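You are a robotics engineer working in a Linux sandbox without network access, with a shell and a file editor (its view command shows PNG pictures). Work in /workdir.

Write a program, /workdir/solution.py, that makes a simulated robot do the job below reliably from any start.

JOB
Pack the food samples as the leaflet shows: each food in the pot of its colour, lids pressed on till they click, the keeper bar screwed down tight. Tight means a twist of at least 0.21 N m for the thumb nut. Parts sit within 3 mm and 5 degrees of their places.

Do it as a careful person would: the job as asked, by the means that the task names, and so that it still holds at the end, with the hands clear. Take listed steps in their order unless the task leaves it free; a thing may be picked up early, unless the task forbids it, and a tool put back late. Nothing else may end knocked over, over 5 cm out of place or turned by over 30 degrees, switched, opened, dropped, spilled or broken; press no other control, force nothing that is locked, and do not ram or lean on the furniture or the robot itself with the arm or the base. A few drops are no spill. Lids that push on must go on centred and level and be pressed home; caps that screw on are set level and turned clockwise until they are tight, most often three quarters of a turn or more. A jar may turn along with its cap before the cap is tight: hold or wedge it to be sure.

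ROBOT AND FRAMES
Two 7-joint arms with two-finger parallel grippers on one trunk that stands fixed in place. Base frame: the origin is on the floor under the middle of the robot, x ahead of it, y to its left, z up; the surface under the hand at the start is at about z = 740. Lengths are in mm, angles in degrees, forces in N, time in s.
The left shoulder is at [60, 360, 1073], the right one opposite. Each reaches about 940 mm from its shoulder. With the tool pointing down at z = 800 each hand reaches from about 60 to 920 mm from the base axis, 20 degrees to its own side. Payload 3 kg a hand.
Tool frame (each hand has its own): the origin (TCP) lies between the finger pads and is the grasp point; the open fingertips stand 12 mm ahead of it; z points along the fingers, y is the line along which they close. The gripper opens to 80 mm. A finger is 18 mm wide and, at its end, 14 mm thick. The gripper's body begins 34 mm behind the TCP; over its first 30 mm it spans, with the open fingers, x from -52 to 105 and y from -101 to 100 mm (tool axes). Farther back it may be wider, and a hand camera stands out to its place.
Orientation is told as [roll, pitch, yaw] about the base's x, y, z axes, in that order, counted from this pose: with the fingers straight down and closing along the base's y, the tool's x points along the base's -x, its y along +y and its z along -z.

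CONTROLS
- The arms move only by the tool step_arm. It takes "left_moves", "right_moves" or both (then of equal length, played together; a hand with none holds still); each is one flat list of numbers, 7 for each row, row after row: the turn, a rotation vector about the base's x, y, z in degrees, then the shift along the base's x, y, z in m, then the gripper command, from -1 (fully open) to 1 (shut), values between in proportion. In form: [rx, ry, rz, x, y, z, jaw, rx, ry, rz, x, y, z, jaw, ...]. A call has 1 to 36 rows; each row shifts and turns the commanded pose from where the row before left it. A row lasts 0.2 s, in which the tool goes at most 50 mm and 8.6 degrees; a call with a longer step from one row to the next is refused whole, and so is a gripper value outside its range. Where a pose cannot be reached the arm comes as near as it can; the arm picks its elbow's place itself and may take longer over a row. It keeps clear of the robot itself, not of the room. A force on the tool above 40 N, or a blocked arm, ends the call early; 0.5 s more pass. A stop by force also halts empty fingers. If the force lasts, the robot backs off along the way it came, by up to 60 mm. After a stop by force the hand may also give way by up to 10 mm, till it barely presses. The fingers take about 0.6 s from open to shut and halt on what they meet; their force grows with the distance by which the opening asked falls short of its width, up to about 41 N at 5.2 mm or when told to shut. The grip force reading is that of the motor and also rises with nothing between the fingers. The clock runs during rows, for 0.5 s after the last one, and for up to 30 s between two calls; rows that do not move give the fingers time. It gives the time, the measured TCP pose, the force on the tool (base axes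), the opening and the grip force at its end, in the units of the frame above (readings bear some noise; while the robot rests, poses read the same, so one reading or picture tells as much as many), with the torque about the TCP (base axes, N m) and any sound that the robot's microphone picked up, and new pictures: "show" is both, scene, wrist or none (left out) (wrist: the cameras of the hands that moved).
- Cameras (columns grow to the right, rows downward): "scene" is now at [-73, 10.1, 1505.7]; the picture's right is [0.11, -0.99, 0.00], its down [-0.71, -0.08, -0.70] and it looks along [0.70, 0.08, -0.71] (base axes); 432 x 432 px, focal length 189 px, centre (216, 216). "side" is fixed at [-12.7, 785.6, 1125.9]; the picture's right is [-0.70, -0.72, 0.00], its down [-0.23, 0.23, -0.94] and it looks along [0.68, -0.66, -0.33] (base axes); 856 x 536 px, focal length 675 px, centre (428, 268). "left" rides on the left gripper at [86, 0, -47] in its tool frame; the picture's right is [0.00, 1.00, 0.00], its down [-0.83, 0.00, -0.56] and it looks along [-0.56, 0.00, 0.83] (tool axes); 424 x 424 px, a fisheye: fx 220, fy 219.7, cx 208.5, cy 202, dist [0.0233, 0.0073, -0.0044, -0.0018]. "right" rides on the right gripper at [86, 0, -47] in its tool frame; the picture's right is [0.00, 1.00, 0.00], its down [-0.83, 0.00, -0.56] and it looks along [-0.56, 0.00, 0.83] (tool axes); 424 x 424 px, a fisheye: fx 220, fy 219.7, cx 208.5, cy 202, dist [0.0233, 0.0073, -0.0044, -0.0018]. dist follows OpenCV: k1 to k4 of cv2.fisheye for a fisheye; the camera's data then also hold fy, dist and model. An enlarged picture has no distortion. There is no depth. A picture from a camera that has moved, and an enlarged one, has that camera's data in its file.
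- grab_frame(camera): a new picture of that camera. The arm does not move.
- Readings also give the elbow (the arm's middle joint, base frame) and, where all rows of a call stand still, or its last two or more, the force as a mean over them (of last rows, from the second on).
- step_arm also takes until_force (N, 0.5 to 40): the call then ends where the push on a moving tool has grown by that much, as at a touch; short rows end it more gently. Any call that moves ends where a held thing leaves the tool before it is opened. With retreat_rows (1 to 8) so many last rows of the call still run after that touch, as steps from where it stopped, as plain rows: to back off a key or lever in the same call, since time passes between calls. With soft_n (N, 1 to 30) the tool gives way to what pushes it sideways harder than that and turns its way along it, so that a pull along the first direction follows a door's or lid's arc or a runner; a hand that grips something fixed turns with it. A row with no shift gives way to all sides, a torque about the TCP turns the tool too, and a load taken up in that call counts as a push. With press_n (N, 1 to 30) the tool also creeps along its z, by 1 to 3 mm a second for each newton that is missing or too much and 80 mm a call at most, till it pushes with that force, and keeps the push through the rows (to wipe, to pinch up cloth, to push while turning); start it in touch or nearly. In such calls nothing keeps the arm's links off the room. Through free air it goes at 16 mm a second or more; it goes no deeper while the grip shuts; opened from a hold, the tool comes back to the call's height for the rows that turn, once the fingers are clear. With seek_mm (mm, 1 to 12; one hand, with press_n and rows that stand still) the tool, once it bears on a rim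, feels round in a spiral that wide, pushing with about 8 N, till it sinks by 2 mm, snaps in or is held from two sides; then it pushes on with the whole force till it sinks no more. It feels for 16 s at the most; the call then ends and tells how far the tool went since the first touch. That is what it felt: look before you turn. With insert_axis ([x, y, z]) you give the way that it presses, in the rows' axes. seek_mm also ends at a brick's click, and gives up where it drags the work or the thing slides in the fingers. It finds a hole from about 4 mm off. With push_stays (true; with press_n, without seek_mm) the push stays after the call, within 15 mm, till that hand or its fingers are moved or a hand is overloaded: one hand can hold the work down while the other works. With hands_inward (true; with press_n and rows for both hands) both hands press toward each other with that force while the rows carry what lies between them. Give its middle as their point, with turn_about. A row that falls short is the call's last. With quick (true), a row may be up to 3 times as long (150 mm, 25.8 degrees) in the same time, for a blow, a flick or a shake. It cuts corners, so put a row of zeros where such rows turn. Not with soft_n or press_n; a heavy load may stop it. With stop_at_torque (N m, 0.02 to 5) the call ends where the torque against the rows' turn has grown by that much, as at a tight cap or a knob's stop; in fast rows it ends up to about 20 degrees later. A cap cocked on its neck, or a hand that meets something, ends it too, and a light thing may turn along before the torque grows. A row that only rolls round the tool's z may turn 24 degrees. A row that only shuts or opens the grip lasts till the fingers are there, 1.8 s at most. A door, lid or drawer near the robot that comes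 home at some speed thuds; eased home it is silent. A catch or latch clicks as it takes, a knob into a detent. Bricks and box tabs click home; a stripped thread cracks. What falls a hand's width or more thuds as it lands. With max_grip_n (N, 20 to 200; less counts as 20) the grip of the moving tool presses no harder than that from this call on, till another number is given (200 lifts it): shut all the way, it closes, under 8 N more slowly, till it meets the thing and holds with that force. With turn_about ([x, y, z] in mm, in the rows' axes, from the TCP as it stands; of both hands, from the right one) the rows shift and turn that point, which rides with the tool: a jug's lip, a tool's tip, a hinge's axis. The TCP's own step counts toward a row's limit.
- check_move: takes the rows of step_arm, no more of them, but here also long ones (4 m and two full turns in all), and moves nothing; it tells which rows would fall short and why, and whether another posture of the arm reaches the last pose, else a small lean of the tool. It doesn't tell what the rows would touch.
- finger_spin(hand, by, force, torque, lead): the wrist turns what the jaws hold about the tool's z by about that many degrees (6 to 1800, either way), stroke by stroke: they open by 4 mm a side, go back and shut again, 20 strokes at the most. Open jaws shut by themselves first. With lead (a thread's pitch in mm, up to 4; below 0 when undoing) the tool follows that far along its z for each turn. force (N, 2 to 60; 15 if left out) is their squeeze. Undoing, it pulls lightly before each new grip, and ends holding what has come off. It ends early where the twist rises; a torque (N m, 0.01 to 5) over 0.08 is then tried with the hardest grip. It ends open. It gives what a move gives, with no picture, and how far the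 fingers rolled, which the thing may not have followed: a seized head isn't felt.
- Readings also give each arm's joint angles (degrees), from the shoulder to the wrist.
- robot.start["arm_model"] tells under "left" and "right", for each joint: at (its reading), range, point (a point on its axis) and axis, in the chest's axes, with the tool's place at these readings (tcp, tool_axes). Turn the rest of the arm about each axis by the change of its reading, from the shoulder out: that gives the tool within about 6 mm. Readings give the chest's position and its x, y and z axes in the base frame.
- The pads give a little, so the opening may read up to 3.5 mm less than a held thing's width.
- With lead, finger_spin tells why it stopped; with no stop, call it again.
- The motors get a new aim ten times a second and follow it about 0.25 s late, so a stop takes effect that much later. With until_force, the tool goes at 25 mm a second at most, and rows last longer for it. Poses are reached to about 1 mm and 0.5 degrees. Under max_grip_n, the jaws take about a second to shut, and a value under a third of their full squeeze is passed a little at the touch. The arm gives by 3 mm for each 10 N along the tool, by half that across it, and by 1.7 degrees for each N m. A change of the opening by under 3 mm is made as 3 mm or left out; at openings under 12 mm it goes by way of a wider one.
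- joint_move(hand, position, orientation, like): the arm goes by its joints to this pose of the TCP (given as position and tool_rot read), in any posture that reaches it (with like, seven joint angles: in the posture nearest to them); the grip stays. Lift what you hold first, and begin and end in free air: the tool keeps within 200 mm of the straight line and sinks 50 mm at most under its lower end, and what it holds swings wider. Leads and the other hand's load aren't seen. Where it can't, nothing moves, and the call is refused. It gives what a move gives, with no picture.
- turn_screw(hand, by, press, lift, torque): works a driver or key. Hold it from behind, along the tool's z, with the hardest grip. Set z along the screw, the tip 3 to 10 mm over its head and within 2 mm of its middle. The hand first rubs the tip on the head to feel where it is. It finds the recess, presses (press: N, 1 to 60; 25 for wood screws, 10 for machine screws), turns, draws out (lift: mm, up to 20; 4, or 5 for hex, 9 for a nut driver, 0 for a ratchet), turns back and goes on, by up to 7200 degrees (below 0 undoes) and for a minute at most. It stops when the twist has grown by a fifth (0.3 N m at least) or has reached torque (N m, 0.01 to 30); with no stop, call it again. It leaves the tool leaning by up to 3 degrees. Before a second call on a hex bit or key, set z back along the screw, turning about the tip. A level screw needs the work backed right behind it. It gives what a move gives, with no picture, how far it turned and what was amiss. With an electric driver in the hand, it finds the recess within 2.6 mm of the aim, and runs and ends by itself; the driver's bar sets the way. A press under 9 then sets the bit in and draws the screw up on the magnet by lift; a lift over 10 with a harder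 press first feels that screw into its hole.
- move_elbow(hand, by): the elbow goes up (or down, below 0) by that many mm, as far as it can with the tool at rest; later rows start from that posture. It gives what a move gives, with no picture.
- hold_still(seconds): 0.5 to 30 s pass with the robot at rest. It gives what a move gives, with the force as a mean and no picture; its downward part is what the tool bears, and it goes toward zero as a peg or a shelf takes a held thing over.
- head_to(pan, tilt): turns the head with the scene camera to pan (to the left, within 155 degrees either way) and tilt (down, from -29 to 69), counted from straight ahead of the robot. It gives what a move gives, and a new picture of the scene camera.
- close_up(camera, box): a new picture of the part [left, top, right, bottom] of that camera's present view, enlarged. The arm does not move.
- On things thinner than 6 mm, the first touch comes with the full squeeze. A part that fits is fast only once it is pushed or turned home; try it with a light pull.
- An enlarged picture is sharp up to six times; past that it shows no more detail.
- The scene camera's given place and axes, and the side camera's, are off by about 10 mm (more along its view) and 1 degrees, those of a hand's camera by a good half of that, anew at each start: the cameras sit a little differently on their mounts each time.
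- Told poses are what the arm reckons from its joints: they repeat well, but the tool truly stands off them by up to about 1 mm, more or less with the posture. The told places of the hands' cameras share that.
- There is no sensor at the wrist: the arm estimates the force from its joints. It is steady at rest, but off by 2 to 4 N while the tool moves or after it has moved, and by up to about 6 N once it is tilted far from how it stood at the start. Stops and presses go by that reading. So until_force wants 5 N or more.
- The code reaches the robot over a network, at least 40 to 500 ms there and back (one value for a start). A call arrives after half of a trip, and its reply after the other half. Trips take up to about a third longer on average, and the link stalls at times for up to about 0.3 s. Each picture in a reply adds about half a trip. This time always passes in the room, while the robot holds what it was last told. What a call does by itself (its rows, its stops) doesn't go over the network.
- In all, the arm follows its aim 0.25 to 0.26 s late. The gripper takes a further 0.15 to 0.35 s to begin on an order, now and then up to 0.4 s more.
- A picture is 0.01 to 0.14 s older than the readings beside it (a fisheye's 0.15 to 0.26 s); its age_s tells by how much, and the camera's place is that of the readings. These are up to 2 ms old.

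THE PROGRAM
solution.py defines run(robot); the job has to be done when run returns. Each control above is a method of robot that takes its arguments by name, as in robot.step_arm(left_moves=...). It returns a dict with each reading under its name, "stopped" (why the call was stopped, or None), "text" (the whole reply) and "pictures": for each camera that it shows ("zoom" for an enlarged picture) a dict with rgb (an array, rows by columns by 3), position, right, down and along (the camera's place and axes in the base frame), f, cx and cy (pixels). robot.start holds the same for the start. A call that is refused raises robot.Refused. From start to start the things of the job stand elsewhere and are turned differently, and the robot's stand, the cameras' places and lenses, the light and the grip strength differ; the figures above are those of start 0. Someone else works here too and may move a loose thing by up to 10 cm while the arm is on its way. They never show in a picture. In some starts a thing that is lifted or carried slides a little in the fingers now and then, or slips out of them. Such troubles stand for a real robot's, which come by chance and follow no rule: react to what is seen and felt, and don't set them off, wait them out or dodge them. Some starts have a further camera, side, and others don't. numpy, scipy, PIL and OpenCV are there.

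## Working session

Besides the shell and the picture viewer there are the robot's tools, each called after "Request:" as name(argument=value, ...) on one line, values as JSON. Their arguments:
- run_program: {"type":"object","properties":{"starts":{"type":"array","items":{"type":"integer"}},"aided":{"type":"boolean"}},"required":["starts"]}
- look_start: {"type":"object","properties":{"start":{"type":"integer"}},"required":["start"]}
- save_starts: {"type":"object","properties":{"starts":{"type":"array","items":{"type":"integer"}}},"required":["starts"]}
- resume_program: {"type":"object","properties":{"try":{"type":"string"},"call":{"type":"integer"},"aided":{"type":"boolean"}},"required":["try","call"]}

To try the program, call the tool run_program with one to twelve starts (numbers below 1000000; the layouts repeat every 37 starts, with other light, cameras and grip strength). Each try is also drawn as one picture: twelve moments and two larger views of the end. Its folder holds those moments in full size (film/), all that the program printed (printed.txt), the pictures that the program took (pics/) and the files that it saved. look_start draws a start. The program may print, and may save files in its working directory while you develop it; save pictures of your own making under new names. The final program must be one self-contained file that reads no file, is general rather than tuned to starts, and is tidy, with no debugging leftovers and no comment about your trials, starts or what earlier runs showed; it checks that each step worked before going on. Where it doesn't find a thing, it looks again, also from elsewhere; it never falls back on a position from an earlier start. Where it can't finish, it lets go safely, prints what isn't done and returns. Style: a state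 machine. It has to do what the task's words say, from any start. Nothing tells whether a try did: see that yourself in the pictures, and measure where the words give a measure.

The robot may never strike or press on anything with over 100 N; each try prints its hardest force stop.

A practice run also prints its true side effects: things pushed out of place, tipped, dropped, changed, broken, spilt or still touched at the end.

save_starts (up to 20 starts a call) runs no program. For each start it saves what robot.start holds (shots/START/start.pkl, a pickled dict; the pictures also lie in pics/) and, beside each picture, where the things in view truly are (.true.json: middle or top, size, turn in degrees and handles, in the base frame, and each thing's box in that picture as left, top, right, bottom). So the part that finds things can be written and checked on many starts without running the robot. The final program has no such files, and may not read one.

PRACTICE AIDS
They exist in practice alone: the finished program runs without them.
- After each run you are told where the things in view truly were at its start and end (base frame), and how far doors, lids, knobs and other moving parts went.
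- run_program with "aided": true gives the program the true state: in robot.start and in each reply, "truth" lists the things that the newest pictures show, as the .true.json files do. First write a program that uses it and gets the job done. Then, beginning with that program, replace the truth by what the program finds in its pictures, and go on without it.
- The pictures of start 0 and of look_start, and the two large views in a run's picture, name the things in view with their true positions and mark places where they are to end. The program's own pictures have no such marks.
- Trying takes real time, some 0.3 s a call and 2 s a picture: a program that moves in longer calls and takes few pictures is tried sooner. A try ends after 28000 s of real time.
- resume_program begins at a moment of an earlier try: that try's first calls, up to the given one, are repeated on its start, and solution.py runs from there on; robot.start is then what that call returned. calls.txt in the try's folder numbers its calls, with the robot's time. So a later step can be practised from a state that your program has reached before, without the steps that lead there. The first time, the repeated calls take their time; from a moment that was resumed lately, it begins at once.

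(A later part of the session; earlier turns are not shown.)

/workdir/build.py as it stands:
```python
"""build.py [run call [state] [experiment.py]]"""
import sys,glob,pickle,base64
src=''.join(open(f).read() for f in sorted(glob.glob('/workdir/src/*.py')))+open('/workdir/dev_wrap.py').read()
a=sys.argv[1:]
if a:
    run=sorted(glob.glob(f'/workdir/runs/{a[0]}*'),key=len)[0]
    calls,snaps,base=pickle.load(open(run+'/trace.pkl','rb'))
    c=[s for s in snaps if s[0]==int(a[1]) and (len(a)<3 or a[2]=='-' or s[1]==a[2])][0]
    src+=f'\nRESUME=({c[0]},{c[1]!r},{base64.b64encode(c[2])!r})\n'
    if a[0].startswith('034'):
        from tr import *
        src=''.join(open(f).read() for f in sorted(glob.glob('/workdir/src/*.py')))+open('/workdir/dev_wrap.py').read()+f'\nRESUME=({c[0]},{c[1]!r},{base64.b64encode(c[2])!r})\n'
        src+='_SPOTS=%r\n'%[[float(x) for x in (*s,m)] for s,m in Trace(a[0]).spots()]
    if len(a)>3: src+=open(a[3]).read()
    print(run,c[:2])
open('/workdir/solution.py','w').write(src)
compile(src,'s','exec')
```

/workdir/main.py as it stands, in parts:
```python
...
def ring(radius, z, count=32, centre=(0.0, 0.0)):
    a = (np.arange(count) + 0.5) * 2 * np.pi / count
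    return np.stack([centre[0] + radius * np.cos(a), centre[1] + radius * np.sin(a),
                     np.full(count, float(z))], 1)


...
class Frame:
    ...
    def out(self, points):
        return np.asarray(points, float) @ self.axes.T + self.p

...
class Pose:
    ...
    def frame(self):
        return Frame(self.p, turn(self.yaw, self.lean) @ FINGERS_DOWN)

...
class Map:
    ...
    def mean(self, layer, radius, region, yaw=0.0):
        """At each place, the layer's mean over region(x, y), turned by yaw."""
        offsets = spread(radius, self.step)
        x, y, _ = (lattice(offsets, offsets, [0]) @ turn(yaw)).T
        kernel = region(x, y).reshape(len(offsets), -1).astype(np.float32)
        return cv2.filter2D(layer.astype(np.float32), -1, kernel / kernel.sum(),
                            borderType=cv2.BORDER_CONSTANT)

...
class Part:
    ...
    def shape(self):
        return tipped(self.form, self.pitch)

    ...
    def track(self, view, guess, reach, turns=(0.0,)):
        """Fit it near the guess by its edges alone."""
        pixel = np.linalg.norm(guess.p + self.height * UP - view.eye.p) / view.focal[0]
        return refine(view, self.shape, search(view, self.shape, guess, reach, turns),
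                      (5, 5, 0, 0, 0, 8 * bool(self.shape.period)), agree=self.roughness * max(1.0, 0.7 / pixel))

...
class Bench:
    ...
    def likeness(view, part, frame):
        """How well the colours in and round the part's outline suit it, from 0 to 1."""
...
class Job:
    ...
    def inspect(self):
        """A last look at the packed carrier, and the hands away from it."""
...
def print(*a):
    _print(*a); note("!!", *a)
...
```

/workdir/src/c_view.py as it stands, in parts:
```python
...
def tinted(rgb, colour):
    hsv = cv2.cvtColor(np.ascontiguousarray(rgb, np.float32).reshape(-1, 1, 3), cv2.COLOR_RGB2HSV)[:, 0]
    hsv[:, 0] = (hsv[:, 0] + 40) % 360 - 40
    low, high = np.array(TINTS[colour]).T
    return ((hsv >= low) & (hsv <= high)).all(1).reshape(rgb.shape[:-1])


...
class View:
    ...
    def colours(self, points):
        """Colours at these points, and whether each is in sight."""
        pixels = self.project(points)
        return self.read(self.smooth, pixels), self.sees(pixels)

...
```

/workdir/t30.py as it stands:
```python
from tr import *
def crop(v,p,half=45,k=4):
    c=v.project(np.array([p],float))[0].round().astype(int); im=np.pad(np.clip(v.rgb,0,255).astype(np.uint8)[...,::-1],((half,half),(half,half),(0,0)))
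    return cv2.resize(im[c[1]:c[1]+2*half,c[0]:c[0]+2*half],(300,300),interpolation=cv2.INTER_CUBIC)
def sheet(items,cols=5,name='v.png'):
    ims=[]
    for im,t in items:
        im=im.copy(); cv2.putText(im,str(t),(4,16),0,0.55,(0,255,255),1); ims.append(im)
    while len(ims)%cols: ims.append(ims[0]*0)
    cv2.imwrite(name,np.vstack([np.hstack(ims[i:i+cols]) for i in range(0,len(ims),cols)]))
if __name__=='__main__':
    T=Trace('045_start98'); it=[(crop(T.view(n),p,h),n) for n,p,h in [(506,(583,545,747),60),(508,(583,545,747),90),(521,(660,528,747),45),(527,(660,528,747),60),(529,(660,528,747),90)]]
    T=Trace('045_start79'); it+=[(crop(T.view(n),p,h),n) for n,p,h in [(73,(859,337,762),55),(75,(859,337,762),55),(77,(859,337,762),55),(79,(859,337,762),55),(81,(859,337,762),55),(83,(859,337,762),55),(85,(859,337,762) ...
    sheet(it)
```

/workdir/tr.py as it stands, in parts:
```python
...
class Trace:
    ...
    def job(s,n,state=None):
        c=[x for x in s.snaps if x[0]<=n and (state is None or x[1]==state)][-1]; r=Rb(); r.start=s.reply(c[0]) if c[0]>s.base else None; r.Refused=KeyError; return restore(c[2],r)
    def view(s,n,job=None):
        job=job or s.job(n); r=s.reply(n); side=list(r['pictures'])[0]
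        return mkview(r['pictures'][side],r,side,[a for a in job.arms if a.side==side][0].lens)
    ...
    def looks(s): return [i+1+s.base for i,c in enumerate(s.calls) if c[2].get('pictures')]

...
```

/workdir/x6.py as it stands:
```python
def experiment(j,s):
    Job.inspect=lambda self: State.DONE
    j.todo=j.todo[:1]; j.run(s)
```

```bash
cd /workdir && python3 build.py 045_start98 519 SEARCH x6.py; ls runs | tail -20; cat t40.py
```

```text
/workdir/runs/045_start98 (519, 'SEARCH')
040_start82
041_start31
042_start29
043_start82
044_start32
045_start101
045_start109
045_start119
045_start36
045_start74
045_start78
045_start79
045_start80
045_start81
045_start87
045_start92
045_start98
046_start98
047_start74
048_start92
from t30 import *
T=Trace('045_start78'); n=[n for n,s,_ in T.snaps if s=='APPROACH'][-2]; j=T.job(n,'APPROACH'); p=j.part; B=j.bench; P=j.planner; a=j.arms[1]
print(n,p.frame.p,B.leaflet.p,B.leaflet.yaw,B.leaflet.into(p.frame.p),a.shoulder,apart(a.shoulder,p.frame.p))
cl=B.obstacles(p); b=a.bearing(p.frame.p)
for lean in (24,30,36,42,48,54,60):
  for yaw in (b+180,b-180,b-195):
    q=grasp_pose(p,p.frame,yaw,lean); x,y,z=q.frame.into(a.shoulder); out,back=np.hypot(x,y)-88,-z-207; span=np.hypot(out,back)
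    el=np.arccos(min((span**2+FOREARM**2-UPPER_ARM**2)/(2*FOREARM*span),1)); print(lean,'%.0f span %.0f bend %.0f roll %.0f'%(yaw,span,np.degrees(np.arctan2(out,back)-el)-12,a.roll(q)),[a.reaches(w,11) for w in (q,q.backed(100),q.raised(60))],'%.1f'%clearance(q,66,cl),a.roll_range)
L=[k for k in T.looks() if k<=n][-3:]; sheet([(full(T.view(k,j)),k) for k in L],3)
```

Request:
resume_program(try="runs/045_start98", call=519)

```text
start 98: the program ran to its end; ended at 1186 s after 105 calls; force stops 0; side effects: none; picture: runs/049_start98/film.png
truly, at the start (base frame, mm): sample carrier middle [755.0, 85.0, 782.0], turned -94.0 degrees; white sample pot middle [760.0, 312.0, 762.0], turned 55.0 degrees; rice ball middle [621.0, -327.0, 756.0], turned -74.0 degrees; brown sample pot middle [845.0, 327.0, 762.0], turned 26.0 degrees; chicken bite middle [688.0, -252.0, 755.0], turned -60.0 degrees; orange sample pot middle [918.0, 519.0, 762.0], turned 139.0 degrees; carrot round middle [616.0, -183.0, 755.0], turned -88.0 degrees; yellow sample pot middle [580.0, 448.0, 762.0], turned 134.0 degrees; small corn round middle [619.0, -255.0, 754.0], turned -81.0 degrees; green sample pot middle [801.0, 548.0, 762.0], turned 148.0 degrees; chayote cube middle [686.0, -180.0, 755.0], turned -67.0 degrees; red sample pot middle [720.0, 459.0, 762.0], turned 110.0 degrees; watermelon cube middle [691.0, -324.0, 755.0], turned -53.0 degrees; keeper bar middle [905.0, -200.0, 757.0], turned -89.0 degrees; pot lid middle [582.0, 545.0, 747.0], turned -60.0 degrees; pot lid middle [557.0, 291.0, 747.0], turned 87.0 degrees
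truly, at the end (base frame, mm): 
approach: the lid is not where it was
approach: the lid is not where it was
approach: the lid is not where it was
approach: the lid is not where it was
approach: the lid is not where it was
approach: the lid is not where it was
approach: the lid is not where it was
approach: the lid is not where it was
not done: yellow lid
```

```bash
cd /workdir && cat runs/049_start98/log.txt | cut -c1-220 | head -80; cat src/e_bench.py | sed -n 1,520p
```

```text
[519] SEARCH  t=0
   [525] lost lid 180:[660. 527. 740.] y-0 1.05 0:[659. 527. 740.] y-0 0.41
   [531] make out lid 6 0:[659. 527. 740.] y-0 0.060 90:[649. 520. 740.] y20 0.009 90:[647. 520. 740.] y-158 0.010 180:[660. 527. 740.] y-0 0.234
[531] APPROACH  t=982
   [531] plan lid 180 left 134.15 <[659. 524. 758.] y75 l-27> <[698. 513. 773.] y90 l57> [698. 502. 740.]
   [533] score 0.22
   [533] sight lid [660.19 527.41 740.  ] [ 0.47 -0.07  0.  ] -0.00 False
   [533] !! approach: the lid is not where it was
[533] RECOVER  t=989
[536] CHOOSE ('lid', 'yellow') t=993
[536] SEARCH  t=993
   [537] << move_elbow None left hand out of reach, approached as far as the arm can: row 1
   [542] << move_elbow None left hand out of reach, approached as far as the arm can: row 1
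   [544] lost lid 180:[660. 528. 740.] y-0 1.27
   [544] make out lid 3 0:[660. 528. 740.] y-0 0.028 90:[649. 521. 740.] y22 0.010 90:[648. 521. 740.] y-156 0.010 180:[660. 528. 740.] y-0 0.290
[544] APPROACH  t=1007
   [544] plan lid 180 left 134.15 <[660. 525. 758.] y75 l-27> <[698. 513. 773.] y90 l57> [698. 502. 740.]
   [546] score 0.22
   [546] sight lid [660.27 527.31 740.  ] [-0.19 -0.36  0.  ] -0.00 False
   [546] !! approach: the lid is not where it was
[546] RECOVER  t=1015
[549] CHOOSE ('lid', 'yellow') t=1020
[549] SEARCH  t=1020
   [550] << move_elbow None left hand out of reach, approached as far as the arm can: row 1
   [556] lost lid 180:[660. 528. 740.] y-0 1.27
   [556] make out lid 3 0:[660. 528. 740.] y-0 0.029 90:[646. 524. 740.] y12 0.013 90:[645. 526. 740.] y-168 0.008 180:[660. 528. 740.] y-0 0.295
[556] APPROACH  t=1033
   [556] plan lid 180 left 134.15 <[660. 524. 758.] y75 l-27> <[698. 513. 773.] y90 l57> [698. 502. 740.]
   [558] score 0.22
   [558] sight lid [660.37 527.58 740.  ] [-0.1   0.04  0.  ] -0.00 False
   [558] !! approach: the lid is not where it was
[558] RECOVER  t=1042
[561] CHOOSE ('lid', 'yellow') t=1047
[561] SEARCH  t=1047
   [562] << move_elbow None left hand out of reach, approached as far as the arm can: row 1
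   [567] << move_elbow None left hand out of reach, approached as far as the arm can: row 1
   [569] lost lid 180:[661. 527. 740.] y-0 1.22
   [569] make out lid 3 0:[660. 527. 740.] y-0 0.035 90:[648. 522. 740.] y20 0.012 90:[647. 522. 740.] y-160 0.012 180:[661. 527. 740.] y-0 0.284
[569] APPROACH  t=1061
   [569] plan lid 180 left 134.15 <[660. 524. 758.] y75 l-27> <[698. 513. 773.] y90 l57> [698. 502. 740.]
   [571] score 0.23
   [571] sight lid [660.37 527.37 740.  ] [-0.22  0.11  0.  ] -0.00 False
   [571] !! approach: the lid is not where it was
[571] RECOVER  t=1069
[574] CHOOSE ('lid', 'yellow') t=1074
[574] SEARCH  t=1074
   [575] << move_elbow None left hand out of reach, approached as far as the arm can: row 1
   [581] lost lid 180:[660. 528. 740.] y-0 1.23
   [581] make out lid 3 0:[660. 528. 740.] y-0 0.029 90:[646. 526. 740.] y16 0.012 90:[645. 526. 740.] y-164 0.009 180:[660. 528. 740.] y-0 0.294
[581] APPROACH  t=1088
   [581] plan lid 180 left 134.15 <[659. 525. 758.] y75 l-27> <[698. 513. 773.] y90 l57> [698. 502. 740.]
   [583] score 0.22
   [583] sight lid [660.31 527.42 740.  ] [ 0.01 -0.27  0.  ] -0.00 False
   [583] !! approach: the lid is not where it was
[583] RECOVER  t=1097
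[586] CHOOSE ('lid', 'yellow') t=1101
[586] SEARCH  t=1101
   [587] << move_elbow None left hand out of reach, approached as far as the arm can: row 1
   [593] lost lid 180:[661. 527. 740.] y-0 1.24
   [593] make out lid 3 0:[660. 527. 740.] y-0 0.028 90:[649. 528. 740.] y10 0.009 90:[645. 527. 740.] y-166 0.009 180:[661. 527. 740.] y-0 0.288
[593] APPROACH  t=1115
   [593] plan lid 180 left 134.15 <[660. 524. 758.] y75 l-27> <[698. 513. 773.] y90 l57> [698. 502. 740.]
   [595] score 0.22
   [595] sight lid [660.16 527.45 740.  ] [-0.34  0.03  0.  ] -0.00 False
   [595] !! approach: the lid is not where it was
[595] RECOVER  t=1123
[598] CHOOSE ('lid', 'yellow') t=1127
[598] SEARCH  t=1127
   [599] << move_elbow None left hand out of reach, approached as far as the arm can: row 1
   [605] lost lid 180:[660. 527. 740.] y-0 1.24
   [605] make out lid 3 0:[659. 527. 740.] y-0 0.037 90:[650. 520. 740.] y22 0.009 90:[647. 522. 740.] y-156 0.011 180:[660. 527. 740.] y-0 0.288
[605] APPROACH  t=1141
   [605] plan lid 180 left 134.15 <[659. 524. 758.] y75 l-27> <[698. 513. 773.] y90 l57> [698. 502. 740.]
   [607] score 0.23
   [607] sight lid [660.17 527.24 740.  ] [-0.01 -0.23  0.  ] -0.00 False
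   [607] !! approach: the lid is not where it was
[607] RECOVER  t=1150
[610] CHOOSE ('lid', 'yellow') t=1155
[610] SEARCH  t=1155
   [611] << move_elbow None left hand out of reach, approached as far as the arm can: row 1

# ---------------------------------------------------------------- what lies on the table

LEAFLET_WIDTH, LEAFLET_HEIGHT, LEAFLET_LEAN = 420.0, 297.0, 31.0
TRAY_SIZE = (238.0, 158.0, 11.0)


def leaflet_point(up, across):
    """A point of the leaflet's face, in the frame of the middle of its lower edge."""
    lean = np.radians(LEAFLET_LEAN)
    return np.stack([up * np.sin(lean), across, 5.5 + up * np.cos(lean)], -1)


LEAFLET = Shape(leaflet_point(*lattice([0, LEAFLET_HEIGHT], [-LEAFLET_WIDTH / 2, LEAFLET_WIDTH / 2]).T),
                NO_EDGES, np.zeros((0, 3)), 360)


class Map:
    """A level grid over a part of the table."""

    def __init__(self, xs, ys, step):
        self.xs, self.ys, self.step = np.arange(*xs, step), np.arange(*ys, step), step

    def points(self, z):
        return lattice(self.xs, self.ys, [z]).reshape(len(self.xs), len(self.ys), 3)

    def sample(self, view, z, farthest=720):
        points = self.points(z)
        rgb, seen = view.colours(points)
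        return rgb, seen & (np.linalg.norm(points - view.eye.p, axis=2) < farthest)

    def mean(self, layer, radius, region, yaw=0.0):
        """At each place, the layer's mean over region(x, y), turned by yaw."""
        offsets = spread(radius, self.step)
        x, y, _ = (lattice(offsets, offsets, [0]) @ turn(yaw)).T
        kernel = region(x, y).reshape(len(offsets), -1).astype(np.float32)
        return cv2.filter2D(layer.astype(np.float32), -1, kernel / kernel.sum(),
                            borderType=cv2.BORDER_CONSTANT)

    def peaks(self, response, count, least, spacing):
        response = response.copy()
        for _ in range(count):
            i, j = np.unravel_index(response.argmax(), response.shape)
            if response[i, j] < least:
                return
            yield self.xs[i], self.ys[j], float(response[i, j])
            cv2.circle(response, (int(j), int(i)), int(spacing / self.step), -1.0, -1)

    def rectangles(self, inside, around, length, width, yaws, count=1, least=0.0):
        """Places (score, x, y, yaw) of a rectangle that is `inside` within and `around` outside."""
        def depth(x, y):
            return np.maximum(np.abs(x) - length / 2, np.abs(y) - width / 2)

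        radius, found = np.hypot(length, width) / 2 + 30, []
        for yaw in yaws:
            response = (self.mean(inside, radius, lambda x, y: (depth(x, y) < 0) & (depth(x, y) > -45), yaw)
                        + self.mean(around, radius, lambda x, y: np.abs(depth(x, y) - 12) < 9, yaw)) / 2
            found += [(score, x, y, yaw) for x, y, score in self.peaks(response, count, least, 80)]
        best = []
        for place in sorted(found, reverse=True):
            if all(apart(place[1:], other[1:]) > 60 for other in best):
                best.append(place)
        return best[:count]


WORK_AREA = Map((250, 1250), (-650, 850), 4.0)
TABLE_MIDDLE = Map((520, 820), (-400, 600), 10.0)


def table_colour(views):
    """The commonest colour in the middle of the table."""
    pixels = np.vstack([rgb[seen] for rgb, seen in (TABLE_MIDDLE.sample(v, TABLE, 600) for v in views)])
    colour = np.percentile(pixels, 60, axis=0)
    for margin in (0.2, 0.12, 0.1):
        colour = np.median(pixels[np.abs(pixels / colour - 1).max(1) < margin], 0)
    return colour


def bare_table(views):
    """Where any of these views shows the bare table, and where none of them does."""
    bare = covered = False
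    for view in views:
        rgb, seen = WORK_AREA.sample(view, TABLE + 3)
        bare = bare | (seen & tinted(rgb, "table") & (rgb[..., 0] < 1.14 * TABLE_COLOUR[0]))
        covered = covered | seen
    return bare, covered & ~bare


def label_match(view, carrier):
    """What share of the labels shows in the colours of the wells, were the carrier to lie like this."""
    hits = []
    for colour, (x, y) in WELLS.items():
        rgb, seen = view.colours(carrier.out(lattice(x + spread(28, 7), np.sign(y) * np.array([79, 84, 89]),
                                                     [CARRIER_TOP])))
        hits += list(tinted(rgb, colour) & seen)
    return np.mean(hits)


def fit_empty_carrier(view, guess, reach):
    """For a camera that is not calibrated yet: the height and tilt are left free as well."""
    frame = search(view, CARRIER, guess, reach, (-3, 0, 3), spread(18, 6), 2.0)
    return refine(view, CARRIER, frame, (10, 10, 10, 1, 1, 3), (4, 2.5, 1.5, 1.5))


def find_carrier(views):
    """The carrier's frame, from views that may be taken from afar; None if they do not show it."""
    best, found = 0.2, None
    for view in views:
        rgb, seen = WORK_AREA.sample(view, TABLE + CARRIER_TOP, 560)
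        slate = seen & tinted(rgb, "slate")
        for _, x, y, yaw in WORK_AREA.rectangles(slate, seen & ~slate, 250, 170, range(0, 180, 6), 1, 0.6):
            fit = fit_empty_carrier(view, Frame.at(x, y, TABLE, yaw), 20)
            for frame in (fit.frame, fit.frame @ Frame.at(0, 0, 0, 180)):
                score = fit.support * label_match(view, frame)
                if score > best:
                    best, found = score, Frame.at(*frame.p[:2], TABLE, frame.yaw)
    return found


def find_leaflet(views, bare, covered):
    """The frame of the middle of the leaflet's lower edge, x pointing away from its face."""
    def plate(x, y):
        return (x > 0) & (x < 130) & (np.abs(y) < LEAFLET_WIDTH / 2)

    def margin(x, y):
        return (x > -25) & (x < 100) & (np.abs(y) < LEAFLET_WIDTH / 2 + 30) & ~plate(x, y)

    places = []
    for yaw in spread(36, 3):
        response = WORK_AREA.mean(covered, 270, plate, yaw) + WORK_AREA.mean(bare, 270, margin, yaw)
        places += [(score, x, y, yaw) for x, y, score in WORK_AREA.peaks(response, 1, 1.35, 0)]
    if not places:
        return None
    _, x, y, yaw = max(places)
    shifts, best = lattice(spread(18, 2), spread(18, 2), [0]), []
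    for frame in (Frame.at(x, y, TABLE, yaw + angle) for angle in spread(3, 1)):
        score = sum(view.edge_score(*edges_of(view, LEAFLET, frame)[1:], shifts, 1.0)[0] for view in views)
        best.append((score.max(), frame.moved(shifts[score.argmax()])))
    return max(best, key=lambda entry: entry[0])[1]


def within(frame, points, length, width):
    local = frame.into(points)
    return (np.abs(local[..., 0]) < length / 2) & (np.abs(local[..., 1]) < width / 2)


def solid(shape):
    """Points over a part's sides and top, to test the hand's clearance against."""
    length, width, height = shape.size[0], shape.size[1], shape.hull[:, 2].max()
    if shape is BAR:
        return shape.hull
    if shape.pitch == 90:
        return np.vstack([shape.hull, shape.hull * [0, 1, 1]])
    radius = max(length, width) / 2 * (1.25 if shape.period == 90 else 1.0)
    height += 1.8 * (shape is POT)
    levels = np.arange(height, 2, -13)
    return np.vstack([ring(radius, z, int(radius)) for z in levels] + [ring(radius / 2, height, 8)])


def hollowness(view, end):
    """How much darker a pot's end is within its rim: 0 for its base, 1 for its mouth."""
    (inside, _), (rim, _) = view.colours(end.out(POT.skin * [1, 1, 0])), view.colours(end.out(ring(23.1, 0)))
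    return float(np.clip(2.5 * (np.median(rim.max(1)) / max(np.median(inside, 0).max(), 1.0) - 1.15), 0, 1))


@dataclass(eq=False)
class Part:
    name: str
    kind: str                   # pot, food, lid, bar or nut
    form: Shape                 # as it stands upright
    colour: str
    frame: Frame = None         # None while it is not known where it is
    pitch: int = 0              # how far it is tipped over
    seen_from: float = np.inf   # distance of the camera that gave the frame
    seated: bool = False

    @property
    def shape(self):
        return tipped(self.form, self.pitch)

    @property
    def tint(self):
        hollow = self.shape is POT or self.kind == "lid" and self.pitch
        return f"inside {self.colour}" if hollow else self.colour

    @property
    def postures(self):
        """The ways in which it may come to rest after a fall."""
        count = {"pot": 3, "lid": 3, "food": 1 if self.form.period else 2}.get(self.kind, 1)
        return [replace(self, pitch=pitch) for pitch in (0, 90, 180)[:count]]

    @property
    def upset(self):
        """Whether it has to be set upright before it can be used."""
        return self.kind in ("pot", "lid") and self.pitch != 0

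    @property
    def radius(self):
        return self.shape.size[1] / 2

    @property
    def height(self):
        return self.shape.hull[:, 2].max()

    @property
    def roughness(self):
        """By how many pixels its outline may miss that of its shape."""
        return 1.3 if self.kind == "food" else 0.8

    def track(self, view, guess, reach, turns=(0.0,)):
        """Fit it near the guess by its edges alone."""
        pixel = np.linalg.norm(guess.p + self.height * UP - view.eye.p) / view.focal[0]
        return refine(view, self.shape, search(view, self.shape, guess, reach, turns),
                      (5, 5, 0, 0, 0, 8 * bool(self.shape.period)), agree=self.roughness * max(1.0, 0.7 / pixel))

    def track_in_hand(self, view, held, enough):
        """Fit it in the tool frame, near where it was held: it may have slid or swung between the pads."""
        best = None
        for x, z, pitch in sorted(lattice([0, -4, 4], [0, 3, 6, 9], [0, -7, 7]), key=lambda v: np.abs(v).sum()):
            fit = refine(view, self.shape, view.tool @ Frame.at(x, 0, z, 0, pitch) @ held,
                         (3, 0.3, 3, 0, 3, 0), agree=1.2)
            best = fit if best is None or fit.support > best.support else best
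            if best.support >= enough:
                break
        return best._replace(frame=view.tool.inverse() @ best.frame)


Sighting = namedtuple("Sighting", "score name pitch frame distance")


class Bench:
    """Where everything is, as far as the cameras have shown."""

    def __init__(self, shoulders):
        self.shoulders = shoulders
        self.carrier = self.leaflet = self.tray = self.stand = None
        self.spots = []         # places on the table top, each with how far it is known to reach round them
        self.pots = {c: Part(f"{c} pot", "pot", POT, c) for c in WELLS}
        self.foods = {c: Part(name, "food", shape, "rice" if c == "white" else c)
< truncated lines 320-356 >
...(view, self.loaded_carrier(view, self.carrier), self.carrier, reach,
                       spread(swing, blur), blur=blur)
        shape = self.loaded_carrier(view, frame)
        fit = refine(view, shape, search(view, shape, frame, 2 * blur, (-1, 0, 1)),
                     (5, 5, 0, 0, 0, 3), (3, 1.5, 1.5), agree=np.clip(0.8 / pixel, 0.8, 1.3))
        note("carrier", reach, fit.frame.p - self.carrier.p, fit.frame.yaw - self.carrier.yaw, fit.support, fit.count)
        return fit if fit.count > 60 else fit._replace(support=0.0)

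    def locate_carrier(self, view):
        """Measure the carrier anew, also if it has been moved; its load goes along.  False if it is not seen."""
        fit = self.fit_carrier(view, 4, 1, 1.5)
        if fit.support < 0.55:
            fit = max(self.fit_carrier(view, 24, 6, 1.5), self.fit_carrier(view, 112, 36, 3.0),
                      key=lambda wider: wider.support)
        if fit.support < 0.55:
            return False
        for part in self.parts:
            if part.seated:
                part.frame = fit.frame @ (self.carrier.inverse() @ part.frame)
        self.carrier = fit.frame
        return True

    @staticmethod
    def filled(view, pot):
        """Whether something brighter than its wall lies in the pot; None if the view does not tell."""
        floor = pot.frame.out(np.vstack([ring(radius, 25, 12) for radius in (4, 8, 12)]))
        mouth = pot.frame.out([0, 0, 45])
        crossing = floor + (view.eye.p - floor) * ((mouth[2] - floor[:, 2:]) / (view.eye.p[2] - floor[:, 2:]))
        (inside, seen), (wall, _), (rim, _) = (
            view.colours(points) for points in (floor, pot.frame.out(POT.skin), pot.frame.out(ring(23.1, 45))))
        seen &= np.linalg.norm(crossing - mouth, axis=1) < 19.5
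        if seen.sum() < 5:
            return None
        contrast = np.percentile(inside[seen].max(1), 70) - np.percentile(wall.max(1), 25)
        note("filled", pot.name, contrast / np.median(rim.max(1)), seen.sum())
        return bool(contrast > 0.16 * np.median(rim.max(1)))

    def floors(self, part, point):
        """Heights of what a loose part may rest on at this place."""
        if part.kind == "bar":
            return [TABLE + BAR_RESTS, TABLE]
        if within(self.carrier, point, *CARRIER_SIZE):
            return [TABLE + CARRIER_TOP, TABLE + WELL_FLOOR]
        if self.tray and within(self.tray, point, TRAY_SIZE[0] - 16, TRAY_SIZE[1] - 16):
            return [TABLE + TRAY_FLOOR]
        return [TABLE]

    def find_spots(self, views):
        """Note where there is table top: among the things, and where it shows beside or behind them."""
        def depth(mask):
            return cv2.distanceTransform(np.pad(mask, 1).astype(np.uint8), cv2.DIST_L2, 5)[1:-1, 1:-1] * WORK_AREA.step

        things = np.array([part.frame.p for part in self.parts if part.frame] + [self.carrier.p])
        points = WORK_AREA.points(TABLE)
        corners = ((things - points[0, 0])[:, 1::-1] / WORK_AREA.step).astype(np.int32)
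        among = cv2.fillConvexPoly(np.zeros(points.shape[:2], np.uint8), cv2.convexHull(corners), 1)
        outside = cv2.distanceTransform(1 - among, cv2.DIST_L2, 5) * WORK_AREA.step
        shown = bare_table(views)[0] & (outside < 300) & (points[..., 0] > things[:, 0].min())
        margins = depth((outside < 30) | shown)
        self.spots = [(spot, margin) for spot, margin in zip(points[::8, ::8].reshape(-1, 3), margins[::8, ::8].ravel())
                      if margin > 30 and self.open_to_arms(spot)]

    def open_to_arms(self, point):
        """Whether a part could lie here: within reach, and not behind the leaflet."""
        hidden = self.leaflet and within(self.leaflet @ Frame.at(400, 0, 0), point, 800, LEAFLET_WIDTH)
        return not hidden and min(apart(point, shoulder) for shoulder in self.shoulders) < 915

    @staticmethod
    def likeness(view, part, frame):
        """How well the colours in and round the part's outline suit it, from 0 to 1."""
        shape, distance = part.shape, np.linalg.norm(frame.p - view.eye.p)
        rgb, seen = view.colours(frame.out(shape.skin))
        if seen.mean() < 0.4:
            return 0.0
        share, own = tinted(rgb, part.tint)[seen].mean(), np.median(rgb[seen], 0)
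        if shape is POT:
            rim, _ = view.colours(frame.out(ring(23.1, 45)))
            share = max(share, (distance < 260) * tinted(rim, f"rim {part.colour}").mean() * 0.8)
            return share * hollowness(view, frame.moved(45 * UP))
        if part.kind == "pot":
            facing = unit(frame.into(view.eye.p) - shape.middle) @ shape.axis
            end = frame @ Frame.at(*(shape.middle + np.sign(facing) * 22 * shape.axis), 0, part.pitch)
            wrong = abs((facing > 0) - hollowness(view, end))
            plain = np.clip(2.5 * abs(facing) - 0.5, 0, 1)
            share = min(1.4 * share, 1.0) * (1 - 0.7 * (plain * wrong + (1 - plain) * 0.4))
        if part.kind == "lid" and part.pitch != 90 and distance < 340:
            window, seen = view.colours(frame.out(ring(18.3, 2.2 if part.pitch else 12.2)))
            share *= np.clip(1.1 - 2.5 * (tinted(window, "inside blue") & seen).mean(), 0, 1)
        if part.kind == "nut":
            hole, _ = view.colours(frame.out([[0, 0, 15.0]]))
            share *= 1.0 if hole.max() < 0.85 * own.max() else 0.3
        _, points, _ = edges_of(view, replace(shape, marks=NO_EDGES, under=NO_EDGES), frame)
        rgb, seen = view.colours(points + 6 * unit(points - frame.out(shape.middle)) * [1, 1, 0.5])
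        pale = part.tint in ("white", "rice")
        same = np.linalg.norm(rgb - own, axis=1) < 16 if pale else tinted(rgb, part.tint)
        return share * np.clip(1.25 - 2 * (same & seen).mean(), 0, 1)

    def measure(self, view, part, guess, reach):
        """The part's frame near the guess, and how sure that is, from 0 to 1."""
        swing, step = {"food": (min(part.shape.period / 2, 90), 9), "bar": (4, 2)}.get(part.kind, (27, 9))
        fit = part.track(view, guess, reach, spread(swing * bool(part.shape.period), step))
        return fit.frame, float(fit.support * self.likeness(view, part, fit.frame))

    def make_out(self, views, part):
        """Settle how a part lies that has been found again: only its true posture suits all the views at once.

        False if no posture does.
        """
        views, readings = [view for view in views if view.shows(part.frame.out(part.shape.hull))], []
        for posture in part.postures if views else ():
            shape = posture.shape
            rough, _ = best_backed(views, shape, part.frame, 14, spread(90 * bool(shape.period), 10), blur=1.5)
            for half_turn in (0, 180)[:1 + bool(shape.period)]:
                frame, backing = best_backed(views, shape, rough, 2.5, half_turn + spread(6 * bool(shape.period), 2))
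                likeness = np.mean([self.likeness(view, posture, frame) for view in views])
                readings.append((backing ** 2 * likeness * (0.8 if posture.pitch else 1.0), posture.pitch, frame))
        note("make out", part.name, len(views), *[f"{p}:{f.p.round()} y{f.yaw:.0f} {s:.3f}" for s, p, f in readings])
        _, part.pitch, part.frame = max(readings + [(0.06, 0, None)], key=lambda reading: reading[0])
        return part.frame is not None

    @staticmethod
    def candidates(area, part, mask, seen):
        """Places (x, y, yaws) at which the mask of the part's colour has about its size."""
        if part.kind == "bar":
            return [(x, y, [yaw]) for _, x, y, yaw in
                    area.rectangles(mask, seen & ~mask, 220, 54, range(0, 180, 6), 2, 0.75)]
        rolling = part.upset and part.pitch == 90
        inner, outer = (0, 20) if rolling else {"pot": (0, 20), "lid": (20, 28)}.get(part.kind, (0, 12))
        response = (area.mean(mask, outer, lambda x, y: (np.hypot(x, y) >= inner) & (np.hypot(x, y) < outer))
                    - area.mean(mask, outer + 24, lambda x, y: np.abs(np.hypot(x, y) - outer - 17) < 6) * 0.8)
        yaws = range(0, 360, 45) if rolling else [0]
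        return [(x, y, yaws) for x, y, _ in area.peaks(response, 10, 0.3, 2.4 * outer)]

    def sighting(self, view, part, point, yaws):
        """The best fit of the part on the ray through this point of its colour."""
        level = part.height / 2 if part.kind == "food" or part.pitch else part.height
        ray, fits = point - view.eye.p, []
        for floor in self.floors(part, point):
            x, y, _ = point + ray * (floor + level - point[2]) / ray[2]
            fits += [self.measure(view, part, Frame.at(x, y, floor, yaw), 11) for yaw in yaws]
        frame, score = max(fits, key=lambda fit: fit[1])
        if part.kind == "food":     # most likely it stands upright on its tray
            score *= (1.0 if frame.p[2] == TABLE + TRAY_FLOOR else 0.7) * (0.8 if part.pitch else 1.0)
        return Sighting(score, part.name, part.pitch, frame, np.linalg.norm(frame.p - view.eye.p))

    def sightings(self, view, parts, lost):
        """Every place in this view that looks like one of these parts.  The lost one may have fallen."""
        x, y, z = view.eye.p
        farthest = min(2.2 * (z - TABLE), 560)
        area = Map((x - farthest, x + farthest), (y - farthest, y + farthest), 3.0)
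        explained, found = np.zeros_like(view.clear), []
        if self.leaflet:
            view.paint(explained, self.leaflet.out(LEAFLET.hull), 1)
        for part in self.parts:
            if part.seated:
                view.paint(explained, part.frame.out(part.shape.hull), 1)
        sought = list({part.name: part for part in parts}.values()) + (lost.postures[1:] if lost else [])
        for kind, level in (("pot", 45), ("lid", 11), ("bar", 20), ("nut", 12), ("food", 17)):
            rgb, seen = area.sample(view, TABLE + level, farthest)
            seen &= view.read(explained, view.project(area.points(TABLE + level)), cv2.INTER_NEAREST) == 0
            for part in (part for part in sought if part.kind == kind):
                for u, v, yaws in self.candidates(area, part, seen & tinted(rgb, part.tint), seen):
                    point, strayed = np.array([u, v, TABLE + level]), lost and part.name == lost.name
                    if not self.open_to_arms(point) or (
                            not strayed and within(self.carrier, point, *np.add(CARRIER_SIZE, part.radius))):
                        continue
                    sighting = self.sighting(view, part, point, yaws)
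                    if sighting.score > 0.25:
                        found.append(sighting)
                    if sighting.score > 0.55 and kind != "food":
                        view.paint(explained, sighting.frame.out(part.shape.hull), 1)
        return found

    def update(self, views, lost=None):
        """Take up where these views show the loose parts to be."""
        loose, groups = [part for part in self.parts if not part.seated and not part.pitch], []
        for sighting in sorted((s for view in views for s in self.sightings(view, loose, lost)),
                               key=lambda s: -s.score):
            group = next((g for g in groups if (g[0].name, g[0].pitch) == (sighting.name, sighting.pitch)
                          and apart(g[0].frame.p, sighting.frame.p) < 14), None)
            groups.append([sighting]) if group is None else group.append(sighting)
        ranked = sorted((max(group, key=lambda s: s.score / (1 if s.pitch else s.distance))._replace(
            score=group[0].score + 0.2 * sum(s.score for s in group[1:])) for group in groups), key=lambda s: -s.score)
        if lost:
            note("lost", lost.name, *[f"{s.pitch}:{s.frame.p.round()} y{s.frame.yaw:.0f} {s.score:.2f}" for s in ranked if s.name == lost.name][:5])

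        def stays(part):
            return [s for s in ranked if s.name == part.name and apart(s.frame.p, part.frame.p) < 20]

        def gone(part):
            return not stays(part) and any(view.shows(part.frame.out(part.shape.hull)) for view in views)

        def credible(sighting, part):
            if part.frame:
                return sighting.score > 0.6
            if lost and part.name == lost.name:
                return sighting.score > 0.5
            return sighting.score > 0.5 * bool(lost or len(views) == 1) and (
                part.kind != "food" or sighting.frame.p[2] == TABLE + TRAY_FLOOR)

        unknown = [part for part in loose if part.frame is None]
        moved = [part for part in loose if part.frame is not None and gone(part)]
        for part in loose:
            if part.frame is not None and stays(part) and stays(part)[0].score > 0.45:
                best = stays(part)[0]
                if best.distance < part.seen_from or apart(best.frame.p, part.frame.p) > 8:
                    part.frame, part.seen_from = best.frame, best.distance
        for sighting in ranked:
            part = next((p for p in moved + unknown if p.name == sighting.name and credible(sighting, p)), None)
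            if part and not any(
                    apart(other.frame.p, sighting.frame.p) < 0.8 * (other.radius + part.radius)
                    for other in self.parts if other.frame is not None and other not in moved):
                part.frame, part.pitch, part.seen_from = sighting.frame, sighting.pitch, sighting.distance
                (moved if part in moved else unknown).remove(part)
        if self.bar.frame and self.bar.frame.p[2] == TABLE + BAR_RESTS:
            self.stand = self.bar.frame

    def obstacles(self, *without):
        """Points over everything that stands on the table, but for these parts."""
        posts = [lattice([x], [0], np.arange(top, CARRIER_TOP, -6)) + ring(4, 0, 6)[:, None]
                 for x, top in ((-41, PIN_TOP), (0, STUD_TOP), (41, PIN_TOP))]
        clouds = [self.carrier.out(post.reshape(-1, 3)) for post in posts]
        clouds.append(self.carrier.out(lattice(spread(125, 12.5), spread(94, 11.75), [CARRIER_TOP])))
        if self.leaflet:
            face = leaflet_point(*lattice(np.arange(0, LEAFLET_HEIGHT + 25, 13), spread(LEAFLET_WIDTH / 2 + 7, 15.5)).T)
            stand = lattice(np.arange(20, 170, 20), [-LEAFLET_WIDTH / 2 - 7, LEAFLET_WIDTH / 2 + 7], [6])
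            clouds.append(self.leaflet.out(np.vstack([face, stand]) - [7, 0, 0]))
        if self.tray:
            rim = lattice(spread(TRAY_SIZE[0] / 2, 11.9), spread(TRAY_SIZE[1] / 2, 11.28), [TRAY_SIZE[2]])
            clouds.append(self.tray.out(rim[(np.abs(rim[:, :2]) > np.array(TRAY_SIZE[:2]) / 2 - 3).any(1)]))
        if self.stand:
            clouds.append(self.stand.out(np.vstack([lattice([-76, -66, 66, 76], spread(30, 10), [0]),
                                                    lattice(spread(60, 15), [-8, 8], [-8])])))
        clouds += [part.frame.out(solid(part.shape)) for part in self.parts
                   if part.frame is not None and part not in without]
        return np.vstack(clouds)
```

```bash
cd /workdir && cat > t41.py <<'E'
from t30 import *
T=Trace('049_start98'); j=T.job(531,'APPROACH'); p=j.part; B=j.bench
L=[k for k in T.looks() if k>=531][:2]; print(L)
v=T.view(533,j)
fit=p.track(v,p.frame,8); print(fit.support,fit.count,B.likeness(v,p,fit.frame),np.linalg.norm(fit.frame.p-v.eye.p))
fr=fit.frame
rgb,seen=v.colours(fr.out(p.shape.skin)); print(p.tint,tinted(rgb,p.tint)[seen].mean()); print(rgb.round()[::3]); print(p.shape.skin[:3])
w,seen=v.colours(fr.out(ring(18.3,2.2))); print(tinted(w,'inside blue').mean()); print(w.round()[::2])
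from PIL import Image
im=T.view(533,j); 
import inspect; print(inspect.getsource(crop)); print(inspect.getsource(sheet))
E
python3 t41.py; grep -n "inside blue" -B12 -A22 src/c_view.py
```

```text
[531, 533]
0.8333333333333334 108 0.2656250000000001 166.25450176529145
inside blue 0.8333333333333334
[[ 48.  75. 122.]
 [ 75.  93. 132.]
 [ 60.  77. 112.]
 [ 46.  70. 112.]
 [ 38.  70. 122.]
 [ 76.  93. 124.]
 [ 70.  89. 121.]
 [ 35.  70. 127.]]
[[26.55  3.5  13.  ]
 [24.75 10.25 13.  ]
 [21.25 16.31 13.  ]]
0.3125
[[123. 129. 137.]
 [111. 116. 128.]
 [109. 116. 129.]
 [102. 108. 121.]
 [105. 111. 122.]
 [106. 112. 122.]
 [118. 124. 133.]
 [118. 125. 132.]
 [115. 125. 140.]
 [ 52.  75. 117.]
 [ 33.  53.  87.]
 [ 31.  50.  84.]
 [ 31.  52.  87.]
 [ 41.  64. 103.]
 [107. 120. 141.]
 [119. 126. 133.]]
def crop(v,p,half=45,k=4):
    c=v.project(np.array([p],float))[0].round().astype(int); im=np.pad(np.clip(v.rgb,0,255).astype(np.uint8)[...,::-1],((half,half),(half,half),(0,0)))
    return cv2.resize(im[c[1]:c[1]+2*half,c[0]:c[0]+2*half],(300,300),interpolation=cv2.INTER_CUBIC)

def sheet(items,cols=5,name='v.png'):
    ims=[]
    for im,t in items:
        im=im.copy(); cv2.putText(im,str(t),(4,16),0,0.55,(0,255,255),1); ims.append(im)
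    while len(ims)%cols: ims.append(ims[0]*0)
    cv2.imwrite(name,np.vstack([np.hstack(ims[i:i+cols]) for i in range(0,len(ims),cols)]))

4-TABLE_COLOUR = np.array([164.0, 155.0, 140.0], np.float32)
5-FISHEYE_RADIUS = 228
6-TINTS = {       # ranges of hue, saturation and value, with the table balanced to TABLE_COLOUR
7-    "red": ((-25, 11), (0.3, 1), (35, 999)), "inside red": ((-15, 10), (0.4, 1), (25, 130)),
8-    "orange": ((11, 31), (0.45, 1), (130, 999)), "inside orange": ((12, 29), (0.6, 1), (58, 150)),
9-    "brown": ((5, 35), (0.27, 1), (12, 145)), "inside brown": ((5, 35), (0.3, 1), (8, 58)),
10-    "yellow": ((35, 66), (0.3, 1), (90, 999)), "inside yellow": ((32, 52), (0.5, 1), (40, 150)),
11-    "green": ((70, 165), (0.22, 1), (40, 999)), "inside green": ((95, 160), (0.3, 1), (20, 110)),
12-    "white": ((-40, 320), (0, 0.095), (160, 999)), "inside white": ((-40, 320), (0, 0.11), (50, 128)),
13-    "rim red": ((-15, 10), (0.4, 1), (50, 999)), "rim orange": ((12, 30), (0.58, 1), (80, 999)),
14-    "rim brown": ((5, 35), (0.25, 0.56), (35, 125)), "rim yellow": ((35, 56), (0.5, 1), (80, 999)),
15-    "rim green": ((95, 160), (0.3, 1), (40, 999)), "rim white": ((-40, 320), (0, 0.085), (100, 999)),
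16:    "blue": ((200, 235), (0.38, 1), (70, 999)), "inside blue": ((200, 235), (0.42, 1), (22, 999)),
17-    "rice": ((-30, 200), (0, 0.115), (140, 999)), "slate": ((190, 260), (0.08, 0.5), (25, 135)),
18-    "brass": ((28, 62), (0.3, 1), (50, 999)), "table": ((21, 53), (0.09, 0.22), (80, 999))}
19-
20-
21-def tinted(rgb, colour):
22-    hsv = cv2.cvtColor(np.ascontiguousarray(rgb, np.float32).reshape(-1, 1, 3), cv2.COLOR_RGB2HSV)[:, 0]
23-    hsv[:, 0] = (hsv[:, 0] + 40) % 360 - 40
24-    low, high = np.array(TINTS[colour]).T
25-    return ((hsv >= low) & (hsv <= high)).all(1).reshape(rgb.shape[:-1])
26-
27-
28-@dataclass
29-class Lens:
30-    """What has been learnt about a camera: mounting error and colour cast."""
31-    error: np.ndarray = field(default_factory=lambda: np.zeros(7))   # shift, turn, focal %
32-    gain: np.ndarray = None
33-
34-
35-class View:
36-    """A picture of a hand camera, with the means to measure in it."""
37-
38-    def __init__(self, picture, lens, tool, gap):
```

```bash
cd /workdir && cat >> t41.py <<'E'
L=[k for k in T.looks() if 519<k<=546]
sheet([(crop(T.view(k,j),fr.p+[0,0,6],60),k) for k in L],5)
E
python3 t41.py >/dev/null; cat t37.py; cat t38.py; grep -n "LID" -A3 src/d_shapes.py | head -40
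```

```text
from t30 import *
D=pickle.load(open('pots.pkl','rb')); B=Bench([]); import re
def test(tag,p,pitch,f,vs):
    p.pitch=180; p.frame=Frame.at(*f.p+[4,-5,0]); t=time.time(); B.make_out(vs,p)
    s=[float(x) for x in re.findall(r' (\d\.\d\d\d)',main._LOG[-1])]; ok=p.pitch==pitch and (pitch!=90 or abs(wrap(p.frame.yaw-f.yaw))<10)
    o=sorted(s)
    if s and (pitch or not ok or o[-1]<2*o[-2]): print(tag,pitch,len(vs),'OK ' if ok else 'BAD',s,'%.1f'%(o[-1]/max(o[-2],1e-3)),'%.1fmm %.1fs'%(apart(p.frame.p,f.p),time.time()-t))
for run,c,pitch,f,vs in D:
    for sub in ([vs[:3],vs[3:]] if len(vs)>4 else [vs]): test(run+c,B.pots[c],pitch,f,sub)
T=Trace('045_start98'); j=T.job(525)
test('lid',B.lids[0],180,Frame.at(660,527.6,740),[T.view(n,j) for n in (521,523,525)])
test('lid',B.lids[0],180,Frame.at(666,533.6,740),[T.view(n,j) for n in (1025,1027,1029)])
T=Trace('046_start98'); test('lid',B.lids[0],90,Frame.at(719.3,507.5,740,-87),[T.view(n,j) for n in (550,552,554)])
T=Trace('045_start81'); 
for l in open(T.d+'/log.txt'):
    m=re.match(r'\s*\[(\d+)\] lost lid 0:\[(.*?)\]',l)
    if m:
        n=int(m[1]); j=T.job(n); vs=[T.view(k,j) for k in T.looks() if k<=n][-3:]
        for lid in j.bench.lids:
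            if lid.frame and not lid.seated: test('lid0',B.lids[0],0,lid.frame,vs); print(main._LOG[-1][:200])
from t30 import *
import re
R={}
for d in sorted(glob.glob('runs/045_start*')):
    T=Trace(d[5:]); j=T.job(10**6); B=j.bench; sc=None
    for l in open(d+'/log.txt'):
        m=re.match(r'\s*\[(\d+)\] score (\S+)',l)
        if m: sc=float(m[2]); continue
        m=re.match(r'\s*\[(\d+)\] sight (.*?) \[(.*?)\] .* (\S+) True',l)
        if m and sc and ('lid' in m[2] or 'pot' in m[2]) and int(m[1])<526+1000*('98' not in d):
            p=[p for p in B.parts if p.name==m[2]][0]; p.pitch=0; s=B.measure(T.view(int(m[1]),j),p,Frame.at(*map(float,m[3].split())),2)[1]; R.setdefault(p.kind,[]).append((round(s,2),sc,d[-3:],m[1]))
        sc=None
        m=re.match(r'\s*\[(\d+)\] check (.*?) \[(.*?)\] (\S+)',l)
        if m and ('lid' in m[2] or 'pot' in m[2]):
            n=int(m[1]); jj=T.job(n,'CHECK'); v=T.view(n,j); jj.bench.locate_carrier(v); s=B.measure(v,jj.part,jj.seat_frame,5)[1]; R.setdefault('check '+jj.part.kind,[]).append((round(s,2),float(m[4]),d[-3:],m[1]))
for k,v in R.items(): print(k,len(v),sorted(v)[:9])
6:LID_SEAT, BAR_SEAT, PIN_TOP, STUD_TOP = 43.0, 56.0, 71.0, 84.0
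7-TRAY_FLOOR, BAR_RESTS = 4.0, 12.0
8-CARRIER_SIZE = (250.0, 188.0)
9-WELLS = {"orange": (82, 46), "brown": (0, 46), "white": (-82, 46),
--
100:LID = Shape(lathe((28.6, 0.8), (28.6, 12.2)), ring_edge(21, 12.2, 40), ring(24.8, 13, 24),
101-            under=np.vstack([ring_edge(20.7, 10.8, 40), ring_edge(25.6, 1.0, 12)]))
102-NUT = Shape(lathe((15, 4), (15, 15.5)), ring_edge(4, 16, 14), ring(9.5, 16, 16))
103-BAR = Shape(slab(220, 54, 10), np.vstack([ring_edge(4.75, 10, 14, (x, 0)) for x in (-41, 0, 41)]),
```

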